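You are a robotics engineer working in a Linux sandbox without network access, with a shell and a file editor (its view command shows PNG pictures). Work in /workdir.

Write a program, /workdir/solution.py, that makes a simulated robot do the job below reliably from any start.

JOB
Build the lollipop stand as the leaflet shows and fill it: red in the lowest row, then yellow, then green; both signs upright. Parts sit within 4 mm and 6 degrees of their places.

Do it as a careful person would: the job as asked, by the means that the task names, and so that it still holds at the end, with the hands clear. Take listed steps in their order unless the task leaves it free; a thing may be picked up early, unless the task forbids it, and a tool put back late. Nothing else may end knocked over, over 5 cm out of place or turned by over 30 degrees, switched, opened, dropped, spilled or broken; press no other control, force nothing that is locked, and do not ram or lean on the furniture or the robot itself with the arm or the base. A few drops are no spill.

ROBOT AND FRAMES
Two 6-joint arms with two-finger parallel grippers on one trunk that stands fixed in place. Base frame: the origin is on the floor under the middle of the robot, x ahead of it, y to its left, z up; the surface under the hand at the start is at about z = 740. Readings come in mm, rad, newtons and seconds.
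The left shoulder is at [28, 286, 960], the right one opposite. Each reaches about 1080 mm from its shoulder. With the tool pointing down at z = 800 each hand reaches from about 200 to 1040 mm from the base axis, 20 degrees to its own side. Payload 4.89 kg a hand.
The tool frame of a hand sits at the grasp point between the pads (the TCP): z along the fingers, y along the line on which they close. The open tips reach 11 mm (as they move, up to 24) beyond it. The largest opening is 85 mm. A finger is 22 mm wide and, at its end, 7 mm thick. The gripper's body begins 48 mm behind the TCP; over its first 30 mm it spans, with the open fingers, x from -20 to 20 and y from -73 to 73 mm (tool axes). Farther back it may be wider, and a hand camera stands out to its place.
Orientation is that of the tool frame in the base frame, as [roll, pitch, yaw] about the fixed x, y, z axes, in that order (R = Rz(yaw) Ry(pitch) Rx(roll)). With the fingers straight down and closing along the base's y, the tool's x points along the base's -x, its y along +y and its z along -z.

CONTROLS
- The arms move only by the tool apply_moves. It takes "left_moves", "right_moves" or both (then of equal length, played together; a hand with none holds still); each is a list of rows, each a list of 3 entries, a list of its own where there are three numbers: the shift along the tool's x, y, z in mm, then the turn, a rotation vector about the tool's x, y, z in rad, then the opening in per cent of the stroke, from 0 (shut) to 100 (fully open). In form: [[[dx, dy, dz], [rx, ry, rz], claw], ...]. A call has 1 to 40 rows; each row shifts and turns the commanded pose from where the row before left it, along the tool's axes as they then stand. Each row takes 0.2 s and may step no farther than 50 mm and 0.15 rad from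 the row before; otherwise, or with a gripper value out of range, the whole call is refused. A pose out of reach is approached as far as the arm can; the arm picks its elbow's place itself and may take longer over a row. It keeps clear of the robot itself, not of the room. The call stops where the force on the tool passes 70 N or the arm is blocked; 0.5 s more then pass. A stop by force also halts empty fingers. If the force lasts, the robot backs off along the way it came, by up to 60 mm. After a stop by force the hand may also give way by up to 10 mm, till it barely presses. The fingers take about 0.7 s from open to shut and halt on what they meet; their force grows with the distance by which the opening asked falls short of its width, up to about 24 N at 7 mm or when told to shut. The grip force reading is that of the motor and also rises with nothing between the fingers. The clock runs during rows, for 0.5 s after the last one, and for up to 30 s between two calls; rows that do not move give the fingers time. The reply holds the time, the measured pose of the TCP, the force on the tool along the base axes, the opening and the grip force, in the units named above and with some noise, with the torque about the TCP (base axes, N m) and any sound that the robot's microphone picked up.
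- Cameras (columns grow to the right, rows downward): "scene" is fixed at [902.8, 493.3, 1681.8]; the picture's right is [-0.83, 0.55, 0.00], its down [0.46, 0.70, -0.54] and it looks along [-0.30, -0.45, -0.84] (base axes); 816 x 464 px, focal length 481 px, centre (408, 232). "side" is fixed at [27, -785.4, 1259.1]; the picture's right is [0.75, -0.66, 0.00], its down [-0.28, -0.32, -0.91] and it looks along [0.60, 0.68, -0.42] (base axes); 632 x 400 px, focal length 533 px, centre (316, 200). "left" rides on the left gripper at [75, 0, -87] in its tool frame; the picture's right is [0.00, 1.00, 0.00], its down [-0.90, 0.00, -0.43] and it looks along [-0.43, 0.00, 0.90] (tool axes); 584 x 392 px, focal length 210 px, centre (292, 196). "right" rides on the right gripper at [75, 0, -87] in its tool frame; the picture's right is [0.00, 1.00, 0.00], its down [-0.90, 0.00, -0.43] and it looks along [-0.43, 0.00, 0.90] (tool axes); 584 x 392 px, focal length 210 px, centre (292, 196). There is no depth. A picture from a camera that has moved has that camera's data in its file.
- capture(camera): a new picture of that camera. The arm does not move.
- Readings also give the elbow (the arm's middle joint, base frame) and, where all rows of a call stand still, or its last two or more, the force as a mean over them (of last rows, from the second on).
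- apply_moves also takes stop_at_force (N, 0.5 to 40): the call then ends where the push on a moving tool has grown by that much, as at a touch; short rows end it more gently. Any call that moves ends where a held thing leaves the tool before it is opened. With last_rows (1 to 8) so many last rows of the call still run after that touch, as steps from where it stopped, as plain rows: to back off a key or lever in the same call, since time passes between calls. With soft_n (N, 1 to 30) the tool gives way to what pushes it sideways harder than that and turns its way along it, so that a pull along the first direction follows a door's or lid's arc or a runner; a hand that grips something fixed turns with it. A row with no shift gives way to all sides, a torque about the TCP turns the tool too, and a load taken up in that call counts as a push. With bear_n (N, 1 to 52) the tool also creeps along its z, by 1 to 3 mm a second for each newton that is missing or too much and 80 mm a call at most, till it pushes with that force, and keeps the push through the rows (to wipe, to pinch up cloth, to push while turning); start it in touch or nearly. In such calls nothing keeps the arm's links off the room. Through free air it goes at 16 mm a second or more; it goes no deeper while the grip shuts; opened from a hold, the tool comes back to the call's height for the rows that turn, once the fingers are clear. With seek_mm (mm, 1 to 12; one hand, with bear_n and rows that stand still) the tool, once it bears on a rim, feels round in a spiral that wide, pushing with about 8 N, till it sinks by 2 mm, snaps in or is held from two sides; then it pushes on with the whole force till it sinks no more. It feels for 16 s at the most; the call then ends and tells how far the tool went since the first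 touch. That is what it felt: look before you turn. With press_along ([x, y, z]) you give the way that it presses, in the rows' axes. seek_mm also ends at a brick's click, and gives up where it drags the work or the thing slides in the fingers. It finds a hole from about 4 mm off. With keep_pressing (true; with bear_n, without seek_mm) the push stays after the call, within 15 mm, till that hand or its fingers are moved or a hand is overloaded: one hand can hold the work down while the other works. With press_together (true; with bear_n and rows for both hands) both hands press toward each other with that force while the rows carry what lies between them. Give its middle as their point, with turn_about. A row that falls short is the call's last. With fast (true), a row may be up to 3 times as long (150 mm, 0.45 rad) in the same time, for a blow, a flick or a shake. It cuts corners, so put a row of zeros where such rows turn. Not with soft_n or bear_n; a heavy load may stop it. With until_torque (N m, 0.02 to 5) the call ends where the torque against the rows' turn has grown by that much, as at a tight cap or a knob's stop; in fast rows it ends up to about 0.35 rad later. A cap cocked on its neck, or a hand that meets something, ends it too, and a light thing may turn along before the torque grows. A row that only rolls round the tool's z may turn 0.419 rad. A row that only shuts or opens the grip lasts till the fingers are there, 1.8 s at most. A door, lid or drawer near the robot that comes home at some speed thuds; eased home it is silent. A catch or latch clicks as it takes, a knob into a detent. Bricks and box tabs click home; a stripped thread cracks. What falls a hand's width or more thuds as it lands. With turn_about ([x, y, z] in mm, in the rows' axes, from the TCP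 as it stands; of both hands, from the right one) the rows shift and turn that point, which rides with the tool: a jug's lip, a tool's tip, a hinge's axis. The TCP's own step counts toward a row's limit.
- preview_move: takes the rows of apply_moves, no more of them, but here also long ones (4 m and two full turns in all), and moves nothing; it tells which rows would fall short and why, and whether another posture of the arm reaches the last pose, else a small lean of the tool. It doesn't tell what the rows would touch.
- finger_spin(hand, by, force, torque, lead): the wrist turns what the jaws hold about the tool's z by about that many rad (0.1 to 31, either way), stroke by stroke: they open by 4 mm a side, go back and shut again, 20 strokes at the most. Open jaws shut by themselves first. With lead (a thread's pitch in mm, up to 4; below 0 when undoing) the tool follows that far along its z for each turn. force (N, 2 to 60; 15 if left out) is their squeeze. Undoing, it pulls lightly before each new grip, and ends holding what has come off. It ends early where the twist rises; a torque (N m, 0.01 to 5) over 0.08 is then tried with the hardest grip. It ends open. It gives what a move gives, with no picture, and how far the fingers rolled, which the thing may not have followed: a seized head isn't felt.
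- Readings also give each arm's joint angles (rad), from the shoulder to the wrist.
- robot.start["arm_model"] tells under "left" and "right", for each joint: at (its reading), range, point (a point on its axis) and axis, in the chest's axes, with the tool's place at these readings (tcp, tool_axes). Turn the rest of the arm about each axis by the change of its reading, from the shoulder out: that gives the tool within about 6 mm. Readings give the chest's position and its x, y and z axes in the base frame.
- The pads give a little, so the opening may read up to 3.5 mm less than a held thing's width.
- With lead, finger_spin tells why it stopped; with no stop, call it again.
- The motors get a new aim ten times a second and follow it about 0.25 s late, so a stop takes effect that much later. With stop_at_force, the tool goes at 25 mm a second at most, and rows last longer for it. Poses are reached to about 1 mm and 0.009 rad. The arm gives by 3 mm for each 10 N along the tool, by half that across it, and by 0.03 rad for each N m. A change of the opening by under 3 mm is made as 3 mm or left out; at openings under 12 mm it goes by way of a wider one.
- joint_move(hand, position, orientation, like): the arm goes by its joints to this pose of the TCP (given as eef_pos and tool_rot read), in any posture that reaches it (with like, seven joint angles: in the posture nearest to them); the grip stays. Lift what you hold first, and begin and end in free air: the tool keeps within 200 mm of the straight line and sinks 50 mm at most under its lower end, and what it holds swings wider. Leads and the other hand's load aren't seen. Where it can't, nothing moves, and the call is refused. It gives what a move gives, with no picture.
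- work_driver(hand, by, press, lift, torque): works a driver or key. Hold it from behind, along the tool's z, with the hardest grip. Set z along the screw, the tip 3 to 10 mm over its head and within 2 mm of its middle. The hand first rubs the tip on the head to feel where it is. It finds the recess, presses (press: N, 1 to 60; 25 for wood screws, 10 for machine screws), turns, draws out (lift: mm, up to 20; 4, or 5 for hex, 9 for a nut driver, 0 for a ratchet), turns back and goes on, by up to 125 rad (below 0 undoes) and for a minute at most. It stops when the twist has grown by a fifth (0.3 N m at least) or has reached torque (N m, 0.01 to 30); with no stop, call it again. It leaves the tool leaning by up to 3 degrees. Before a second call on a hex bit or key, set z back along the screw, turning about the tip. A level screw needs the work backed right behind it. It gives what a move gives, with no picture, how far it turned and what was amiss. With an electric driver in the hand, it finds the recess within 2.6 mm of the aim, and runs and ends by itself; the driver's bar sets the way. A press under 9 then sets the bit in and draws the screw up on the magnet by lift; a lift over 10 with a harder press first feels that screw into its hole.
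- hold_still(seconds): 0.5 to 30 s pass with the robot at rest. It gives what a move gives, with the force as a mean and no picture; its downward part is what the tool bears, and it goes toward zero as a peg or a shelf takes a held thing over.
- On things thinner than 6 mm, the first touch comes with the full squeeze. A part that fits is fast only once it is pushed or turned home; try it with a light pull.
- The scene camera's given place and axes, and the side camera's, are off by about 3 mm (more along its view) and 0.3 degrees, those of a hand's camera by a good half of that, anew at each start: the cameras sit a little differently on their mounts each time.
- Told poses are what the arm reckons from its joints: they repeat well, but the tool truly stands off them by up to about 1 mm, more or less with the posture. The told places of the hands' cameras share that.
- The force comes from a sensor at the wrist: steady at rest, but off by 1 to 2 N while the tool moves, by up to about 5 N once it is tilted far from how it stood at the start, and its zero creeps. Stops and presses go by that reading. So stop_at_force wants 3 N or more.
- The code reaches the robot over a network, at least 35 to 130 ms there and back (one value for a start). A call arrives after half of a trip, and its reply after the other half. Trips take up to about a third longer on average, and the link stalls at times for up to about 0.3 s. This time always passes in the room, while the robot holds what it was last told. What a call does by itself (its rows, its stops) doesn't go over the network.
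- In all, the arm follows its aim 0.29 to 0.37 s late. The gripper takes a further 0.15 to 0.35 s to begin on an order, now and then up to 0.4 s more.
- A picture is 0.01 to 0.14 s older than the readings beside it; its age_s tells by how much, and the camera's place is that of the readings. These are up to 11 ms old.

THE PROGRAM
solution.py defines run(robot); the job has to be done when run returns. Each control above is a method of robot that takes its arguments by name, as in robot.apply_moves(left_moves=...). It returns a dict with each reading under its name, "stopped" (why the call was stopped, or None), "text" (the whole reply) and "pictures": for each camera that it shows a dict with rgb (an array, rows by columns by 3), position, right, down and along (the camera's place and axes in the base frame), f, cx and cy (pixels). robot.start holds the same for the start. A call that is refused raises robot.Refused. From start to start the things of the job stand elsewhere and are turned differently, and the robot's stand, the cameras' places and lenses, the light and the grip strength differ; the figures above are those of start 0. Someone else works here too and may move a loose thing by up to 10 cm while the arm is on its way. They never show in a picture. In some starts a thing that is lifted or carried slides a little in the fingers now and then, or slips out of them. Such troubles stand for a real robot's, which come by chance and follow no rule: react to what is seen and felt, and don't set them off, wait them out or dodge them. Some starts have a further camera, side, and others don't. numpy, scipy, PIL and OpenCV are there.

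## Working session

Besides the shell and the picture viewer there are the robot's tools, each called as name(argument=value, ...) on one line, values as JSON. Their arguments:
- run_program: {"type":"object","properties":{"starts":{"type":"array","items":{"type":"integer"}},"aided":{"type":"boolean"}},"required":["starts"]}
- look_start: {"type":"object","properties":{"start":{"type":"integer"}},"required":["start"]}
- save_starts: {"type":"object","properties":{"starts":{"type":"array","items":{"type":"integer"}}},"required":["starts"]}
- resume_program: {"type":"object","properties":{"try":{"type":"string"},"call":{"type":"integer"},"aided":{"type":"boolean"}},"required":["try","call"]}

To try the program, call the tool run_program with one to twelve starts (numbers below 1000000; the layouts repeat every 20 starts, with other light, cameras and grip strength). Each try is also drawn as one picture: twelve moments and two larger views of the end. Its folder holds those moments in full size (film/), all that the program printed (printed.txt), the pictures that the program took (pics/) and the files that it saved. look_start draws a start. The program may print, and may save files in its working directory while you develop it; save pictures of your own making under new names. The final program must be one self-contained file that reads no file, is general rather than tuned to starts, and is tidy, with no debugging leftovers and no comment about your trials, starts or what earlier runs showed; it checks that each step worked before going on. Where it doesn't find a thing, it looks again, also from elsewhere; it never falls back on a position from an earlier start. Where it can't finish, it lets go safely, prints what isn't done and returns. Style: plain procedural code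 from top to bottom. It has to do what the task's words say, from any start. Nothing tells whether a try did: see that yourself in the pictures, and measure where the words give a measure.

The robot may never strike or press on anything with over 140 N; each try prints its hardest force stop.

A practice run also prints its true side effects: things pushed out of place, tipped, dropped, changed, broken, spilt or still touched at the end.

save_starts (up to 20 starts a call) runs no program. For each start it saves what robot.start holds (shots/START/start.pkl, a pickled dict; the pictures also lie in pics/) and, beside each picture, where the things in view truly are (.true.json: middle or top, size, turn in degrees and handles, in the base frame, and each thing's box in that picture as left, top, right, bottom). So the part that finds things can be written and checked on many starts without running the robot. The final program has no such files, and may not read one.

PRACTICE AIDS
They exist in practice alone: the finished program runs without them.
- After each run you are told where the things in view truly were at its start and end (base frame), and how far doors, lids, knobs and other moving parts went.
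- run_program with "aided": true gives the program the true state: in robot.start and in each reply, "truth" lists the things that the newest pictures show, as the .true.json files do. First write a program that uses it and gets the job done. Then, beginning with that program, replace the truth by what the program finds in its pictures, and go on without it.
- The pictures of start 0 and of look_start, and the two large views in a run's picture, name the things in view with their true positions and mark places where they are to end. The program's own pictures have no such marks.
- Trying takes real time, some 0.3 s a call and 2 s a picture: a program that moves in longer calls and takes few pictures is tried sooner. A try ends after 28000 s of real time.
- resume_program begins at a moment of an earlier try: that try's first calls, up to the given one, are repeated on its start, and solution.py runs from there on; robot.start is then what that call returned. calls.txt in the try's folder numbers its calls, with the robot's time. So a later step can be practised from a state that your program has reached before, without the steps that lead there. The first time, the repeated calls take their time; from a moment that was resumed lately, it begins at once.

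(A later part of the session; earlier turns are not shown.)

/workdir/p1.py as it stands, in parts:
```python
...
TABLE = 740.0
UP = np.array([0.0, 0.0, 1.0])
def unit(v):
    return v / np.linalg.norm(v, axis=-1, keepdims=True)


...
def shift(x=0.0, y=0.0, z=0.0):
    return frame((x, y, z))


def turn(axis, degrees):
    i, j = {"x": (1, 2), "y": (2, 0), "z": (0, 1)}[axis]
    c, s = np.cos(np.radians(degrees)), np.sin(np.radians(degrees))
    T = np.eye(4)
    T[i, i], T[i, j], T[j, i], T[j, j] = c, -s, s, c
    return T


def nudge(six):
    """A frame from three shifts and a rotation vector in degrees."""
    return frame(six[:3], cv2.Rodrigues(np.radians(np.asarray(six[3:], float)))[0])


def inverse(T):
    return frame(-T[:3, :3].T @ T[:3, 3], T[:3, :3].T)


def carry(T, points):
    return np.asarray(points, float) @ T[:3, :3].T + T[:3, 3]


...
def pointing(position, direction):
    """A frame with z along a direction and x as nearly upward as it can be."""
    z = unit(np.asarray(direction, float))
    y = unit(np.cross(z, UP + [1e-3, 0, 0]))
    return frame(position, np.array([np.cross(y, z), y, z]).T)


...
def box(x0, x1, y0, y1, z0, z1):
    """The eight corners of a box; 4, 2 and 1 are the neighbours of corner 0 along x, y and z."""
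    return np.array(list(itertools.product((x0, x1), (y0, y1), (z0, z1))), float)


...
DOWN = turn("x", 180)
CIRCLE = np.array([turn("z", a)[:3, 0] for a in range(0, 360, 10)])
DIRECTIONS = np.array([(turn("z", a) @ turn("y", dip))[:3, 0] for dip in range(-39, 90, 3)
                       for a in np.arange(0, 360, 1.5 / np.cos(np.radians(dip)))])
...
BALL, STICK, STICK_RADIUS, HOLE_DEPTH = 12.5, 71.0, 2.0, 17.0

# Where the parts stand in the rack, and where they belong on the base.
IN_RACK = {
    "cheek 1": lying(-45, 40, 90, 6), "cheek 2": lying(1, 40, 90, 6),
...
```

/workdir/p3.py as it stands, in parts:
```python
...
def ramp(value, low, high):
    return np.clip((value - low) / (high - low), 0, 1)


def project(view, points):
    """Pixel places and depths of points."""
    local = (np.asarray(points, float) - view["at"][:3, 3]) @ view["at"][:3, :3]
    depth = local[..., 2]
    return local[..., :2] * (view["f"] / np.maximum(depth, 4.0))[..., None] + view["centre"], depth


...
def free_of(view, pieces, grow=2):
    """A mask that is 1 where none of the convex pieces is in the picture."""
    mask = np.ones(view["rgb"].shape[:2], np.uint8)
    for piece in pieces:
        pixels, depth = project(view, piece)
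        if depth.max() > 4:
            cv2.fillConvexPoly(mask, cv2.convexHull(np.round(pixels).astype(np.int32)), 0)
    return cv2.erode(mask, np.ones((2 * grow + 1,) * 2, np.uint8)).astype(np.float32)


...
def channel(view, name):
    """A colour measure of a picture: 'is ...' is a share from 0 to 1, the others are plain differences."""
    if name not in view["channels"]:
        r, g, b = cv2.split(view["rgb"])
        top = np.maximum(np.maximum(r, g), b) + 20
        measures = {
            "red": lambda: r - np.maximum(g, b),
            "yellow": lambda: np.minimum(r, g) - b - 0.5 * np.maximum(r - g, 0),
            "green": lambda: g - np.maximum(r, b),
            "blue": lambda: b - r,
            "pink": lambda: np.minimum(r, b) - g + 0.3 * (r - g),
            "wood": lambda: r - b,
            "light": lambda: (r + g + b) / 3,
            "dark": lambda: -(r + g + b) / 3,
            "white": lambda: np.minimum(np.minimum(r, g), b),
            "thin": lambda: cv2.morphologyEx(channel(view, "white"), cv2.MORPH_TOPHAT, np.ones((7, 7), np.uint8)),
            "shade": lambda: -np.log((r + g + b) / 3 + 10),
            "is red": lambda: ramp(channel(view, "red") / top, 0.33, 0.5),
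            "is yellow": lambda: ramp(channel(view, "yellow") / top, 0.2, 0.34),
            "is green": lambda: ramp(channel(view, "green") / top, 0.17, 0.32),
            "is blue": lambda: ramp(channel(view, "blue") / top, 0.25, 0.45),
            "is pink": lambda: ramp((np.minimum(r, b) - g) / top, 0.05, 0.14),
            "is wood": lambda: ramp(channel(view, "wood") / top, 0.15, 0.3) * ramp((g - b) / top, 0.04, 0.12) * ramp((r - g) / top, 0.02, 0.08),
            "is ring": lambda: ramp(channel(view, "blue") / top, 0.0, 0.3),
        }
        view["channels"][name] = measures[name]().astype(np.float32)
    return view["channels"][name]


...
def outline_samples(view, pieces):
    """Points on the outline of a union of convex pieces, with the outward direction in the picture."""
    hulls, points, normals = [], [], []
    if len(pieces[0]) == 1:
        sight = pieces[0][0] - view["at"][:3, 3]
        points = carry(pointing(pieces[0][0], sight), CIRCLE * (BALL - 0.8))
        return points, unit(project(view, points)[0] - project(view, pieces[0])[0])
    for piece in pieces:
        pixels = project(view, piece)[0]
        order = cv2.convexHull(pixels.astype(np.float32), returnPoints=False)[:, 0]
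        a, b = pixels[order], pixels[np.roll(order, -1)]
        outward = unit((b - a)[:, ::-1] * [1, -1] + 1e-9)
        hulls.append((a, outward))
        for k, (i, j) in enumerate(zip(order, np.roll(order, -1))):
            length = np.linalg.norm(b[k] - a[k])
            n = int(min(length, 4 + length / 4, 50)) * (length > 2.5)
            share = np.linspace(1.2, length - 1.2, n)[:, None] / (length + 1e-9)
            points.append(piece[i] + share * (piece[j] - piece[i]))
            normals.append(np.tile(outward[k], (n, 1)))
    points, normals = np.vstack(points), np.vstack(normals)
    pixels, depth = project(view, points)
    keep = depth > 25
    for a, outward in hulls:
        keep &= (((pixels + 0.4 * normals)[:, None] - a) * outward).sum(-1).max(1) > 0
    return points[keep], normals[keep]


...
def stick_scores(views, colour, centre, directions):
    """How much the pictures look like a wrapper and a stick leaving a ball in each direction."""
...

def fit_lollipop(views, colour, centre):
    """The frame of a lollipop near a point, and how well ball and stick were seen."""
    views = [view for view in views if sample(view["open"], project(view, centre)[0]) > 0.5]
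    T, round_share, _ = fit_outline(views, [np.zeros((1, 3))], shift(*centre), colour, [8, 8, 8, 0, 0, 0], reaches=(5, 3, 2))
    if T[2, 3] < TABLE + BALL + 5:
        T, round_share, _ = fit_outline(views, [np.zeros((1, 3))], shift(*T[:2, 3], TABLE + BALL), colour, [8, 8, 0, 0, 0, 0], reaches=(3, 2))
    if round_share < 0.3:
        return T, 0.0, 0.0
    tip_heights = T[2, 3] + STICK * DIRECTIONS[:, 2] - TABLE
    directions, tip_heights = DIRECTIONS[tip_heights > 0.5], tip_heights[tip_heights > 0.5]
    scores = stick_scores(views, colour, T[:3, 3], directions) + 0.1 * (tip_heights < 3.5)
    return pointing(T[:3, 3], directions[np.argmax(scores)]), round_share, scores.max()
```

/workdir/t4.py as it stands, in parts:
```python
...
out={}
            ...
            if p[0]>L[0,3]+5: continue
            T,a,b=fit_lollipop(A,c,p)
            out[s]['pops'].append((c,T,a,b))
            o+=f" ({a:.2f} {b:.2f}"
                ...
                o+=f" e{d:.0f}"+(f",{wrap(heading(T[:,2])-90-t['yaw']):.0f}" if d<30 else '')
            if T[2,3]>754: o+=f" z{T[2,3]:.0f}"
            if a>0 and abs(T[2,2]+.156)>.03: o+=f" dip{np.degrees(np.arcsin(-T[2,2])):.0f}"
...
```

```bash
cd /workdir && python - <<'EOF'
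s=open('/workdir/p3.py').read()
i=s.index("    if len(pieces[0]) == 1:"); j=s.index("    for piece in pieces:\n        pixels = project(view, piece)[0]\n        order")
s=s[:i]+s[j:]
s=s.replace("np.ones((7, 7), np.uint8)","np.ones((9, 9), np.uint8)")
s=s.replace('''            "is red": lambda: ramp(channel(view, "red") / top, 0.33, 0.5),
            "is yellow": lambda: ramp(channel(view, "yellow") / top, 0.2, 0.34),
            "is green": lambda: ramp(channel(view, "green") / top, 0.17, 0.32),
''','''            "is red": lambda: ramp(channel(view, "red") / top, 0.2, 0.55),
            "is yellow": lambda: ramp(channel(view, "yellow") / top, 0.12, 0.42),
            "is green": lambda: ramp(channel(view, "green") / top, 0.05, 0.35),
''')
i=s.index("def fit_lollipop")
s=s[:i]+'''def drawn_lollipop(view, pixels, T, blur):
    """How much of each pixel the coloured wrapper and the stick of a lollipop cover."""
    camera = inverse(T) @ view["at"]
    eye, rays = camera[:3, 3], unit(np.c_[(pixels - view["centre"]) / view["f"], np.ones(len(pixels))] @ camera[:3, :3].T)
    softness = blur * np.linalg.norm(eye) / view["f"]

    def inside(margin):
        return 0.5 + 0.5 * np.tanh(margin / softness)

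    misses = [np.linalg.norm(np.cross(rays, eye - UP * z), axis=1) for z, _ in WRAPPER]
    wrapper = inside(np.max([radius - miss for miss, (_, radius) in zip(misses, WRAPPER)], axis=0))
    hit = eye[2] - rays[:, 2] * (rays @ eye + np.sqrt(np.maximum(BALL ** 2 - misses[0] ** 2, 0)))
    band = (inside(2.2 - hit) - inside(-2.2 - hit)) * inside(BALL + 1 - misses[0])
    nearest = eye - rays * (rays[:, :2] @ eye[:2] / (rays[:, :2] ** 2).sum(1))[:, None]
    aside = np.linalg.norm(nearest[:, :2], axis=1)
    stick = (inside(STICK_RADIUS - aside) - inside(-STICK_RADIUS - aside)) * inside(STICK - nearest[:, 2]) * inside(nearest[:, 2] - 25)
    return wrapper * (1 - band), stick


def fit_lollipop(views, colour, T, spread, tip_height=None):
    """Moves a lollipop until its drawing is like the pictures; returns it and the likeness of wrapper and stick."""
    spread, x, likeness = np.array([*spread, 0.0]), np.zeros(6), [0.0, 0.0]

    def moved(x):
        return shift(*(x * spread)[:3]) @ T @ nudge([0, 0, 0, *(x * spread)[3:]])

    def compared(x):
        for view, pixels, part, seen in patches:
            drawn = drawn_lollipop(view, pixels, moved(x), blur)[part]
            gain = max(drawn @ seen / (drawn @ drawn + 1e-6), 0.5)
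            yield part, drawn, seen / gain

    def misses(x):
        resting = [] if tip_height is None else [0.5 * (carry(moved(x), UP * STICK)[2] - tip_height)]
        return np.concatenate([drawn - seen for _, drawn, seen in compared(x)] + [0.3 * x, resting])

    for blur, margin in ((1.6, 5.0), (1.1, 3.0)):
        patches = []
        for view in views:
            for part, name, scale, piece in ((0, "is " + colour, 1, box(-13, 13, -13, 13, -13, 22)), (1, "thin", 60, box(-2, 2, -2, 2, 30, STICK + 2))):
                corners, depth = project(view, carry(moved(x), piece + np.sign(piece - piece.mean(0)) * margin))
                if depth.min() > 30:
                    area = np.zeros(view["open"].shape, np.uint8)
                    cv2.fillConvexPoly(area, cv2.convexHull(np.round(corners).astype(np.int32)), 1)
                    rows, columns = np.nonzero(area * view["open"])
                    pixels = np.c_[columns, rows].astype(float)
                    if len(rows) > 40 and drawn_lollipop(view, pixels, moved(x), blur)[part].sum() > 15:
                        patches.append((view, pixels, part, channel(view, name)[rows, columns] / scale))
        if not any(patch[2] == 0 for patch in patches):
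            return T, 0.0, 0.0
        x = least_squares(misses, x, loss="soft_l1", f_scale=0.3, max_nfev=12).x
    for part in (0, 1):
        pairs = [np.stack([drawn, seen]) for p, drawn, seen in compared(x) if p == part]
        likeness[part] = float(np.nan_to_num(np.corrcoef(np.hstack(pairs) + 1e-6)[0, 1])) if pairs else 0.0
    return moved(x), *likeness


def spot_lollipop(views, colour, centre):
    """The frame of the lollipop whose ball is near a point, with the likeness of its wrapper and stick."""
    T = shift(*centre)
    for spread in ([4, 4, 6, 10, 10], [2, 2, 3, 5, 5]):
        tip_heights = T[2, 3] + STICK * DIRECTIONS[:, 2] - TABLE
        directions, tip_heights = DIRECTIONS[tip_heights > -2], tip_heights[tip_heights > -2]
        scores = stick_scores(views, colour, T[:3, 3], directions) + 0.08 * (np.abs(tip_heights - STICK_RADIUS) < 2)
        T, *likeness = fit_lollipop(views, colour, pointing(T[:3, 3], directions[np.argmax(scores)]), spread)
    if T[2, 3] < TABLE + BALL + 4 and carry(T, UP * STICK)[2] < TABLE + 7:
        return fit_lollipop(views, colour, pointing([*T[:2, 3], TABLE + BALL], T[:3, 2]), [2, 2, 0, 3, 3], TABLE + STICK_RADIUS)
    return T, *likeness
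'''
open('/workdir/p3.py','w').write(s)
s=open('/workdir/p1.py').read()
s=s.replace("CIRCLE = np.array([turn(\"z\", a)[:3, 0] for a in range(0, 360, 10)])\n","")
s=s.replace("\n# Where the parts stand","WRAPPER = ((0, 12.0), (6, 8.3), (11, 4.8), (16, 3.3), (20, 4.5))\n\n# Where the parts stand")
open('/workdir/p1.py','w').write(s)
s=open('/workdir/t4.py').read()
s=s.replace("fit_lollipop(A,c,p)","spot_lollipop(A,c,p)").replace("            out[s]['pops']","            if a<0.45: o+=' -'; continue\n            out[s]['pops']").replace("T[2,3]>754","T[2,3]>753")
open('/workdir/t4.py','w').write(s)
EOF
python t4.py 0 6
```

```text
0 leaf 0.99/0.82 [216.7 178.7] 0
   r: (0.87 0.70 e2,1 dip7) (0.90 0.91 e1,-3 dip7) (0.87 0.68 e2,3 dip6) (0.88 0.84 e2,-2 dip7) (0.46 0.23 e224 z768 dip-22) (0.47 0.50 e240 z764 dip-39) (0.87 0.68 e2,3 dip6) (0.47 0.52 e241 z766 dip-40)
   y: (0.91 0.87 e1,3 dip7) (0.90 0.87 e1,-3 dip7) (0.87 0.85 e2,3 dip7) (0.90 0.94 e1,2) (0.54 0.46 e168 z771 dip-34) (0.56 0.53 e173 z780 dip-12) (0.57 0.24 e155 z778 dip18) (0.77 0.09 e47 dip34) (0.90 0.87 e1,-3 dip7) (0.90 0.87 e1,-3 dip7)
   g: (0.92 0.91 dip7) (0.93 0.82) (0.89 0.77 dip6) (0.91 0.92 dip7) (0.89 0.77 dip6) (0.92 0.91 dip7) (0.93 0.82) (0.91 0.92 dip7) t36
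1 leaf 1.00/0.87 [212.1 180.5] 0
   r: (0.89 0.87 e2,-2) (0.86 0.78 e2,1) (0.85 0.74 e2,-3 dip7) (0.88 0.73 e2,-2 dip6) (0.76 -0.04 e49 dip25)
   y: (0.66 0.28 e419 z775 dip-2) (0.61 0.49 e410 z771 dip-26) (0.90 0.76 e2,-3 dip6) (0.90 0.86 e3,2 z754 dip6) (0.61 0.31 e451 z771) (0.86 0.70 e2,2 dip5) (0.61 0.44 e429 z770 dip-3) (0.85 0.77 e1,-4 dip6) (0.70 0.32 e413 z770 dip20)
   g: (0.91 0.84) (0.90 0.87 dip7) (0.92 0.87 dip7) (0.86 0.80 z781 dip7) (0.91 0.84) t24
2 leaf 0.99/0.92 [215.  218.2] 0
   r: (0.83 0.77 e2,-3 dip7) (0.87 0.81 e1,4 dip7) (0.82 0.77 e2,3 dip7) (0.88 0.88 e2,2) (0.60 0.57 e560) (0.52 0.17 e411 z772 dip14) (0.87 0.81 e1,4 dip7) - (0.50 0.50 e450 z810 dip24) (0.52 0.29 e442 z802 dip38) (0.68 0.48 e537 dip-49) -
   y: (0.63 0.55 e262 z769 dip-29) (0.87 0.82 e1,3) (0.58 0.23 e270 z768 dip2) (0.88 0.78 e1,-2) (0.62 0.54 e264 z810 dip18) (0.61 0.24 e284 z755 dip-3) (0.91 0.92 e2,-3 dip7) (0.53 0.47 e252 z788 dip-39) (0.88 0.61 e3,-151 z782 dip33) (0.63 0.57 e262 z769 dip-30) (0.60 0.22 e302 z765 dip16) (0.63 0.56 e262 z769 dip-30)
   g: (0.92 0.85) (0.91 0.83 dip6) (0.91 0.74) (0.92 0.78 z753 dip0) (0.91 0.83 dip6) (0.91 0.74) (0.92 0.78 z753 dip0) (0.92 0.85) (0.48 0.34 z810 dip14) t32
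3 leaf 1.00/0.96 [211.7 179.4] 0
   r: (0.91 0.75 e1,2) (0.90 0.82 e1,-2) (0.92 0.87 e1,-2 dip7) (0.90 0.73 e2,2) (0.90 0.82 e1,-2) (0.50 0.26 e253 z778 dip-36) -
   y: (0.91 0.76 e2,3) (0.91 0.79 e1,-2) (0.92 0.84 e2,3 dip7) (0.89 0.74 e2,2) (0.59 0.64 e164 z774 dip-17) (0.49 0.55 e159 z781 dip-6) - (0.92 0.84 e2,3 dip7) (0.89 0.74 e2,2)
   g: (0.93 0.73 dip7) (0.93 0.76) (0.93 0.70) (0.93 0.64) (0.93 0.72 dip7) (0.93 0.64) (0.93 0.70) - (0.65 0.10 z759 dip34) - t36
4 leaf 1.00/0.89 [225.  169.3] 0
   r: (0.89 0.53 e2,-3 dip7) (0.91 0.80 e2,-1) (0.89 0.79 e2,3 dip7) (0.90 0.77 e1,2 dip7) (0.89 0.53 e2,-3 dip7) (0.91 0.80 e2,-1) (0.89 0.79 e2,3 dip7) -
   y: (0.90 0.83 e1,3 dip7) (0.60 0.10 e373 z769 dip-15) (0.65 0.29 e400 z780 dip28) (0.92 0.73 e1,-3) (0.58 0.25 e403 z765 dip4) (0.91 0.80 e1,2) (0.91 0.87 e1,2 dip7) (0.53 0.29 e382 z786 dip-20) (0.57 0.08 e375 z768 dip-16) (0.55 0.14 e380 z763 dip-20) (0.90 0.83 e1,3 dip7) (0.54 0.29 e388 z779 dip-25)
   g: (0.91 0.62 dip17) (0.93 0.77) (0.93 0.76) (0.92 0.79) (0.93 0.77) (0.46 0.29 z768 dip23) (0.62 0.36 z812 dip-28) (0.52 0.36 z772) (0.92 0.79) t31
5 leaf 0.99/0.89 [211.1 179.4] 0
   r: (0.86 0.80 e2,-2 dip6) (0.90 0.86 e2,-8 dip7) (0.89 0.76 e2,3 dip6) (0.89 0.82 e1,-2) (0.89 0.76 e2,3 dip6) (0.90 0.86 e2,-8 dip7) (0.50 0.18 e457 z770 dip-8)
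   y: (0.90 0.88 e2,3 dip6) (0.90 0.87 e1,3 dip7) (0.90 0.82 e2,-2 dip7) (0.59 0.56 e292 z775 dip-10) (0.89 0.83 e1,-2 dip7) (0.57 0.52 e302 z774 dip-20) (0.48 0.21 e330 z767 dip3) (0.90 0.82 e2,-2 dip7) (0.90 0.88 e2,3 dip6)
   g: (0.89 0.78 dip7) (0.89 0.50 dip7) (0.93 0.85) (0.92 0.84 dip7) (0.89 0.50 dip7) (0.92 0.84 dip7) (0.93 0.85) (0.89 0.78 dip7) (0.93 0.85) t31
```

```bash
cd /workdir && ls && cat p1.py
```

```text
__pycache__
build.sh
dbg.py
exp.py
exp_asm.py
geo.py
kin.py
lib0.py
mont.py
off.py
ortho.py
p1.py
p2.py
p3.py
p4.py
pics
runs
shots
solution.py
start0
t1.py
t2.py
t3.py
t4.py
t5.py
tr.py
v
"""Builds the lollipop stand in the leaflet's order and fills it. Lengths in mm, angles in degrees."""
import itertools

import cv2
import numpy as np
from scipy.optimize import least_squares
from scipy.spatial.transform import Rotation

# ---------------------------------------------------------------- frames

TABLE = 740.0
UP = np.array([0.0, 0.0, 1.0])


def unit(v):
    return v / np.linalg.norm(v, axis=-1, keepdims=True)


def frame(position=(0, 0, 0), rotation=np.eye(3)):
    T = np.eye(4)
    T[:3, :3], T[:3, 3] = rotation, position
    return T


def shift(x=0.0, y=0.0, z=0.0):
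    return frame((x, y, z))


def turn(axis, degrees):
    i, j = {"x": (1, 2), "y": (2, 0), "z": (0, 1)}[axis]
    c, s = np.cos(np.radians(degrees)), np.sin(np.radians(degrees))
    T = np.eye(4)
    T[i, i], T[i, j], T[j, i], T[j, j] = c, -s, s, c
    return T


def nudge(six):
    """A frame from three shifts and a rotation vector in degrees."""
    return frame(six[:3], cv2.Rodrigues(np.radians(np.asarray(six[3:], float)))[0])


def inverse(T):
    return frame(-T[:3, :3].T @ T[:3, 3], T[:3, :3].T)


def carry(T, points):
    return np.asarray(points, float) @ T[:3, :3].T + T[:3, 3]


def lying(x, y, yaw, z=TABLE):
    return shift(x, y, z) @ turn("z", yaw)


def pointing(position, direction):
    """A frame with z along a direction and x as nearly upward as it can be."""
    z = unit(np.asarray(direction, float))
    y = unit(np.cross(z, UP + [1e-3, 0, 0]))
    return frame(position, np.array([np.cross(y, z), y, z]).T)


def heading(v):
    return np.degrees(np.arctan2(v[1], v[0]))


def between(a, b):
    return np.degrees(np.arccos(np.clip(np.sum(unit(a) * unit(b), axis=-1), -1, 1)))


def apart(A, B):
    """Distance and angle between two frames."""
    cosine = (np.trace(A[:3, :3].T @ B[:3, :3]) - 1) / 2
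    return np.linalg.norm(A[:3, 3] - B[:3, 3]), np.degrees(np.arccos(np.clip(cosine, -1, 1)))


def box(x0, x1, y0, y1, z0, z1):
    """The eight corners of a box; 4, 2 and 1 are the neighbours of corner 0 along x, y and z."""
    return np.array(list(itertools.product((x0, x1), (y0, y1), (z0, z1))), float)


# Tool pointing down, with its camera on the +x side.
DOWN = turn("x", 180)
DIRECTIONS = np.array([(turn("z", a) @ turn("y", dip))[:3, 0] for dip in range(-39, 90, 3)
                       for a in np.arange(0, 360, 1.5 / np.cos(np.radians(dip)))])

# ---------------------------------------------------------------- the parts
# Each part has its origin under its middle. The base's x runs from front to back; the other parts
# have x along their length (a cheek's toward its low end) and y through their thickness.

SHAPES = {
    "base": [box(-94, 94, -122, 122, 0, 18)],
    "block": [box(-75, 75, -95, 95, 0, 28)],
    "rack": [box(-63, 63, -134, 134, 0, 18)],
    "rail": [box(-118, 118, -12, 12, 0, 25)],
    "plate": [box(-40, 40, -2, 2, 0, 38), box(-37, 37, -2, 2, 0, 42)],
    "sign": [box(-118, 118, -2, 2, 0, 85), box(-113, 113, -2, 2, 0, 90), box(-108, 108, -2, 2, 0, 95)],
    "cheek": [box(a, b, -3, 3, 0, top) for a, b, top in (
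        (-72, -64.5, 160), (-59.5, -52, 160), (-72, -52, 140), (-72, -44.6, 85), (-72, -10, 78), (-19.4, -10, 85),
        (-72, -2.6, 61), (-72, 32, 54), (22.6, 32, 61), (-72, 39.4, 37), (-72, 72, 30), (64.6, 72, 37))],
}
HOLES = (-69.0, -23.0, 23.0, 69.0)
BLOCK_HOLES = np.array([(x, y, 28.0) for x in (-50, 0, 50) for y in HOLES])
RAIL_HOLES = np.array([(x, 0.0, 25.0) for x in HOLES])
BALL, STICK, STICK_RADIUS, HOLE_DEPTH = 12.5, 71.0, 2.0, 17.0
WRAPPER = ((0, 12.0), (6, 8.3), (11, 4.8), (16, 3.3), (20, 4.5))

# Where the parts stand in the rack, and where they belong on the base.
IN_RACK = {
    "cheek 1": lying(-45, 40, 90, 6), "cheek 2": lying(1, 40, 90, 6),
    "plate": lying(-45, -85, 90, 6), "sign": lying(45, 0, 90, 6),
}
CHEEK_SEATS = [lying(9, y, 180, 6) for y in (-100, 100)]
PLATE_SEAT = lying(-81, 0, 90, 6)
RAIL_SEATS = [lying(x, 0, 90, z) for x, z in ((-43, 31), (-1, 55), (41, 79))]
SIGN_SEAT = lying(71, 0, 90, 136)
ROWS = (("green", 2), ("yellow", 1), ("red", 0))


def kind_of(name):
    return name.split()[0]


def pieces_of(name, T):
    return [carry(T, piece) for piece in SHAPES[kind_of(name)]]


# ---------------------------------------------------------------- the hand

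def tip_reach(gap):
    """How far the finger tips stand beyond the TCP at an opening."""
    return np.sqrt(57.15 ** 2 - (gap / 2 - 4.9) ** 2) - 32.4


def hand_outline(gap):
    """Convex pieces, in the tool frame, that cover the hand as its own camera sees it."""
    face, tip = gap / 2, tip_reach(gap)
    pieces = [box(-21, 21, -42, 42, -80, -47)]
    for side in (-1, 1):
        pad = box(-11, 11, face, face + 12, tip - 38, tip)
        link = np.vstack([box(-15, 15, face - 3, face + 33, tip - 52, tip - 38), box(-20, 20, 5, 72, -80, -60)])
        pieces += [pad * [1, side, 1], link * [1, side, 1]]
    return pieces
```

```bash
cd /workdir && cat p2.py && cat p4.py && cat dbg.py build.sh
```

```text
# ---------------------------------------------------------------- reach and clearance
# A solid is a row of 16 numbers: middle, axes, half sizes, and a radius by which the box is rounded out.

JOINT_RANGE = np.array([[-165, 165], [-90, 108], [14, 158], [-62, 268], [25, 155], [-170, 170]])
SHOULDER = np.array([60.0, -420.0, 960.0])
MIRROR = {"right": np.array([1.0, 1.0, 1.0]), "left": np.array([1.0, -1.0, 1.0])}


def solid(T, half=(0, 0, 0), radius=0.0):
    return np.concatenate([T[:3, 3], T[:3, :3].ravel(), half, [radius]])


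def boxed(pieces, radius=0.0):
    rows = []
    for corners in pieces:
        edges = corners[[4, 2, 1]] - corners[0]
        rows.append(solid(frame(corners.mean(0), unit(edges).T), np.linalg.norm(edges, axis=1) / 2, radius))
    return rows


def placed(poses, solids):
    """Solids carried along by each of some frames: an array of poses by solids by 16."""
    solids, R = np.asarray(solids), poses[:, None, :3, :3]
    middle = (R @ solids[:, :3, None])[..., 0] + poses[:, None, :3, 3]
    axes = (R @ solids[:, 3:12].reshape(-1, 3, 3)).reshape(len(poses), -1, 9)
    return np.concatenate([middle, axes, np.broadcast_to(solids[:, 12:], middle.shape[:2] + (4,))], -1)


def separation(a, b):
    """A lower bound of the distance within each pair of solids; below zero where they overlap."""
    Ra, Rb = a[:, 3:12].reshape(-1, 3, 3), b[:, 3:12].reshape(-1, 3, 3)
    R = Ra.transpose(0, 2, 1) @ Rb
    t = np.einsum("nij,ni->nj", Ra, b[:, :3] - a[:, :3])
    back = np.einsum("nij,ni->nj", R, t)
    own, other = np.broadcast_to(np.eye(3), R.shape), R.transpose(0, 2, 1)
    nearest = [t - np.clip(t, -a[:, 12:15], a[:, 12:15]), np.einsum("nij,nj->ni", R, back - np.clip(back, -b[:, 12:15], b[:, 12:15]))]
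    axes = np.concatenate([own, other, np.cross(own[:, :, None], other[:, None]).reshape(-1, 9, 3), np.stack(nearest, 1)], 1)
    length = np.linalg.norm(axes, axis=-1)
    gaps = np.abs(axes @ t[..., None]) - np.abs(axes) @ a[:, 12:15, None] - np.abs(axes @ R) @ b[:, 12:15, None]
    return np.where(length > 1e-6, gaps[..., 0] / (length + 1e-12), -99).max(1) - a[:, 15] - b[:, 15]


def nearness(moving, obstacles, far=30.0):
    """For each set of moving solids, the least distance to the obstacles, counted up to far."""
    obstacles = np.asarray(obstacles)
    flat = moving.reshape(-1, 16)
    size = np.linalg.norm(flat[:, 12:15], axis=1) + flat[:, 15] + far
    least, pairs = np.full(len(flat), far), []
    for k, obstacle in enumerate(obstacles):
        local = np.abs((flat[:, :3] - obstacle[:3]) @ obstacle[3:12].reshape(3, 3)) - obstacle[12:15]
        near = np.flatnonzero((np.maximum(local, 0) ** 2).sum(1) < (size + obstacle[15]) ** 2)
        pairs.append(np.stack([near, np.full(len(near), k)]))
    i, k = np.hstack(pairs)
    np.minimum.at(least, i, separation(flat[i], obstacles[k]))
    return least.reshape(moving.shape[:2]).min(1)


def posture(side, poses):
    """The arm's joint angles at each tool pose, whether it reaches them, and points along its links."""
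    z, x = poses[:, :3, 2] * MIRROR[side], poses[:, :3, 0] * MIRROR[side]
    wrist = poses[:, :3, 3] * MIRROR[side] - 242.1 * z - SHOULDER
    radius = np.hypot(wrist[:, 0], wrist[:, 1])
    pan = np.arctan2(wrist[:, 1], wrist[:, 0]) - np.arcsin(133.8 / np.maximum(radius, 134))
    ahead = np.stack([np.cos(pan), np.sin(pan), 0 * pan], -1)
    across = np.cross(UP, ahead)
    link = unit(np.cross(z, across) + 1e-9)
    forearm_end = wrist - 100 * link
    out, up = (forearm_end * ahead).sum(1), forearm_end[:, 2]
    cosine = np.clip((out ** 2 + up ** 2 - 425 ** 2 - 392 ** 2) / (2 * 425 * 392), -1, 1)
    elbow = np.arccos(cosine)
    lift = np.arctan2(out, up) - np.arctan2(392 * np.sin(elbow), 425 + 392 * cosine)
    pitch = lift + elbow - np.arctan2(-link[:, 2], (link * ahead).sum(1))
    roll = np.arctan2((x * np.cross(link, z)).sum(1), -(x * link).sum(1))
    joints = np.degrees(np.stack([pan, lift, elbow, pitch, np.arccos(np.clip((z * across).sum(1), -1, 1)), roll], -1))
    reached = ((joints > JOINT_RANGE[:, 0]) & (joints < JOINT_RANGE[:, 1])).all(1) & (radius > 260)
    elbow_at = 425 * (np.sin(lift)[:, None] * ahead + np.cos(lift)[:, None] * UP)
    forearm = [elbow_at + share * (forearm_end - 127 * across - elbow_at) for share in (0.4, 0.6, 0.8, 1.0)]
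    points = np.stack([wrist + 55 * z, wrist, wrist - 25 * z, forearm_end, forearm_end - 60 * across] + forearm, 1)
    return joints, reached, (points + SHOULDER) * MIRROR[side]


def hand_solids(gap):
    """The hand in its tool frame; the farther from the finger tips, the more margin is built in."""
    face, tip = gap / 2, tip_reach(gap)
    solids = boxed([box(-20, 20, -70, 70, -92, -50), box(-57, -30, -23, 23, -123, -80), box(38, 105, -22, 22, -125, -82)], 2)
    solids.append(solid(shift(z=-150), (12, 12, 34), 29))
    for side in (1, -1):
        flip = [1, side, 1]
        solids += boxed([box(-11, 11, face, face + 7.5, tip - 38, tip) * flip, box(-7, 7, face, face + 12.5, tip - 38, tip - 5) * flip])
        solids += boxed([box(-14, 14, face - 2, face + 31, -36, tip - 38) * flip, box(-19, 19, 8, face / 2 + 52, -50, -34) * flip], 1)
    return solids


def clearance(side, poses, gap, obstacles, load=()):
    """How far hand, load and arm stay from the obstacles at each pose; -99 where the arm does not reach."""
    poses = np.asarray(poses)
    _, reached, points = posture(side, poses)
    result = np.full(len(poses), -99.0)
    if reached.any():
        arm = np.tile(solid(np.eye(4), radius=58), (reached.sum(), points.shape[1], 1))
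        arm[..., :3] = points[reached]
        result[reached] = nearness(np.hstack([placed(poses[reached], hand_solids(gap) + list(load)), arm]), obstacles)
    return result


def line(A, B, step=44.0, extra_turn=0.0, step_angle=7.5):
    """Poses from A (left out) to B: straight, with the tool's axis swinging over while it rolls about it."""
    axis = np.cross(A[:3, 2], B[:3, 2])
    swing = unit(axis + 1e-12) * between(A[:3, 2], B[:3, 2])
    roll = heading(((nudge([0, 0, 0, *swing]) @ A)[:3, :3].T @ B[:3, :3])[:, 0]) + extra_turn
    n = int(max(apart(A, B)[0] / step, np.hypot(np.linalg.norm(swing), roll) / step_angle)) + 1
    poses = []
    for share in np.arange(1, n + 1) / n:
        rotation = (nudge([0, 0, 0, *(share * swing)]) @ A @ turn("z", share * roll))[:3, :3]
        poses.append(frame(A[:3, 3] + share * (B[:3, 3] - A[:3, 3]), rotation))
    return poses


def raised(side, T, height):
    """A pose lifted to a height, and drawn in toward the shoulder as far as the arm needs."""
    inward = unit((SHOULDER * MIRROR[side] - T[:3, 3]) * [1, 1, 0])
    poses = np.array([shift(*(inward * d + UP * max(height - T[2, 3], 0))) @ T for d in range(0, 300, 20)])
    return poses[np.argmax(posture(side, poses)[0][:, 2] > 28)]


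def route(side, start, goal, gap, obstacles, load=()):
    """The lowest way from pose to pose that stays clear, or None."""
    ends = clearance(side, [start, goal], gap, obstacles, load)
    for height in (0, 860, 920, 980, 1040, 1100, 1160):
        A, B = (raised(side, T, height) if height else T for T in (start, goal))
        for extra_turn in (0, 360, -360):
            up, across, down = line(start, A, 15), line(A, B, 15, extra_turn, 4), line(B, goal, 15)
            joints, reached, _ = posture(side, np.array(up + across + down))
            if reached[1:].all() and np.abs(np.diff(joints, axis=0)).max() < 30:
                room = clearance(side, up + across + down, gap, obstacles, load)
                far = [np.array([apart(T, end)[0] + apart(T, end)[1] for T in up + across + down]) for end in (start, goal)]
                needed = np.minimum(15, np.minimum(ends[0] - 2 + 0.04 * far[0], ends[1] - 2 + 0.04 * far[1]))
                if (room > needed).all():
                    way = line(start, A) + line(A, B, extra_turn=extra_turn) + line(B, goal)
                    return [T for T, before in zip(way, [start] + way) if sum(apart(T, before)) > 0.01] or [goal]
    return None

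# ---------------------------------------------------------------- working the robot

class Setback(Exception):
    """A step did not go as it should."""


MOUNT = frame((75.6, 0, -87.5), np.array([[0, 1, 0], [-0.9035, 0, -0.4286], [-0.4286, 0, 0.9035]]).T)
hands = {}
things = {}


def note(reply):
    for side, hand in hands.items():
        hand["pose"] = frame(reply[side + "_eef_pos"], Rotation.from_euler("xyz", reply[side + "_tool_rot"]).as_matrix())
        hand["gap"] = reply[side + "_finger_gap"]


def drive(robot, side, poses, opening=None, **options):
    """Leads a hand through poses that lie a row apart; returns why it was stopped, or None."""
    hand = hands[side]
    hand["opening"] = hand["opening"] if opening is None else opening
    for first in range(0, len(poses), 40):
        rows, aim = [], hand["pose"]
        for T in poses[first:first + 40]:
            step, aim = inverse(aim) @ T, T
            rows.append([step[:3, 3].tolist(), Rotation.from_matrix(step[:3, :3]).as_rotvec().tolist(), hand["opening"] / 0.85])
        reply = robot.apply_moves(**{side + "_moves": rows}, **options)
        note(reply)
        if DEBUG: log(side, len(rows), options, reply, aim)
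        distance, angle = apart(aim, hand["pose"])
        if reply["stopped"] or (distance > 4 or angle > 2) and "bear_n" not in options:
            return reply["stopped"] or "fell short"
    return None


def slide(robot, side, goal, step=45.0, **options):
    return drive(robot, side, line(hands[side]["pose"], goal, step), **options)


def grip(robot, side, opening):
    drive(robot, side, [hands[side]["pose"]], opening)
    return hands[side]["gap"]

DEBUG = True
LAST={}
def LOG(*a):
    with open('log.txt','a') as f: print(*a,file=f)
np.set_printoptions(precision=1, suppress=True, linewidth=200)
def six(T):
    return np.concatenate([T[:3, 3], Rotation.from_matrix(T[:3, :3]).as_rotvec(degrees=True)])
def log(side, n, options, reply, aim):
    h = hands[side]; LAST['r']=reply
    LOG(f"   . {side[0]} t{reply['time']:.0f} n{n} {options or ''} at{h['pose'][:3,3]} err{six(inverse(aim) @ h['pose'])} F{reply[side + '_wrist_force']} gap{h['gap']} G{reply[side + '_grasp_force']}",
          reply['stopped'] or '', [l for l in reply['text'].split('\n') if 'sound' in l.lower() or 'seek' in l.lower()] or '')
#!/bin/bash
# build.sh file... : concatenates
cat "$@" > /workdir/solution.py && python -m py_compile /workdir/solution.py
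```

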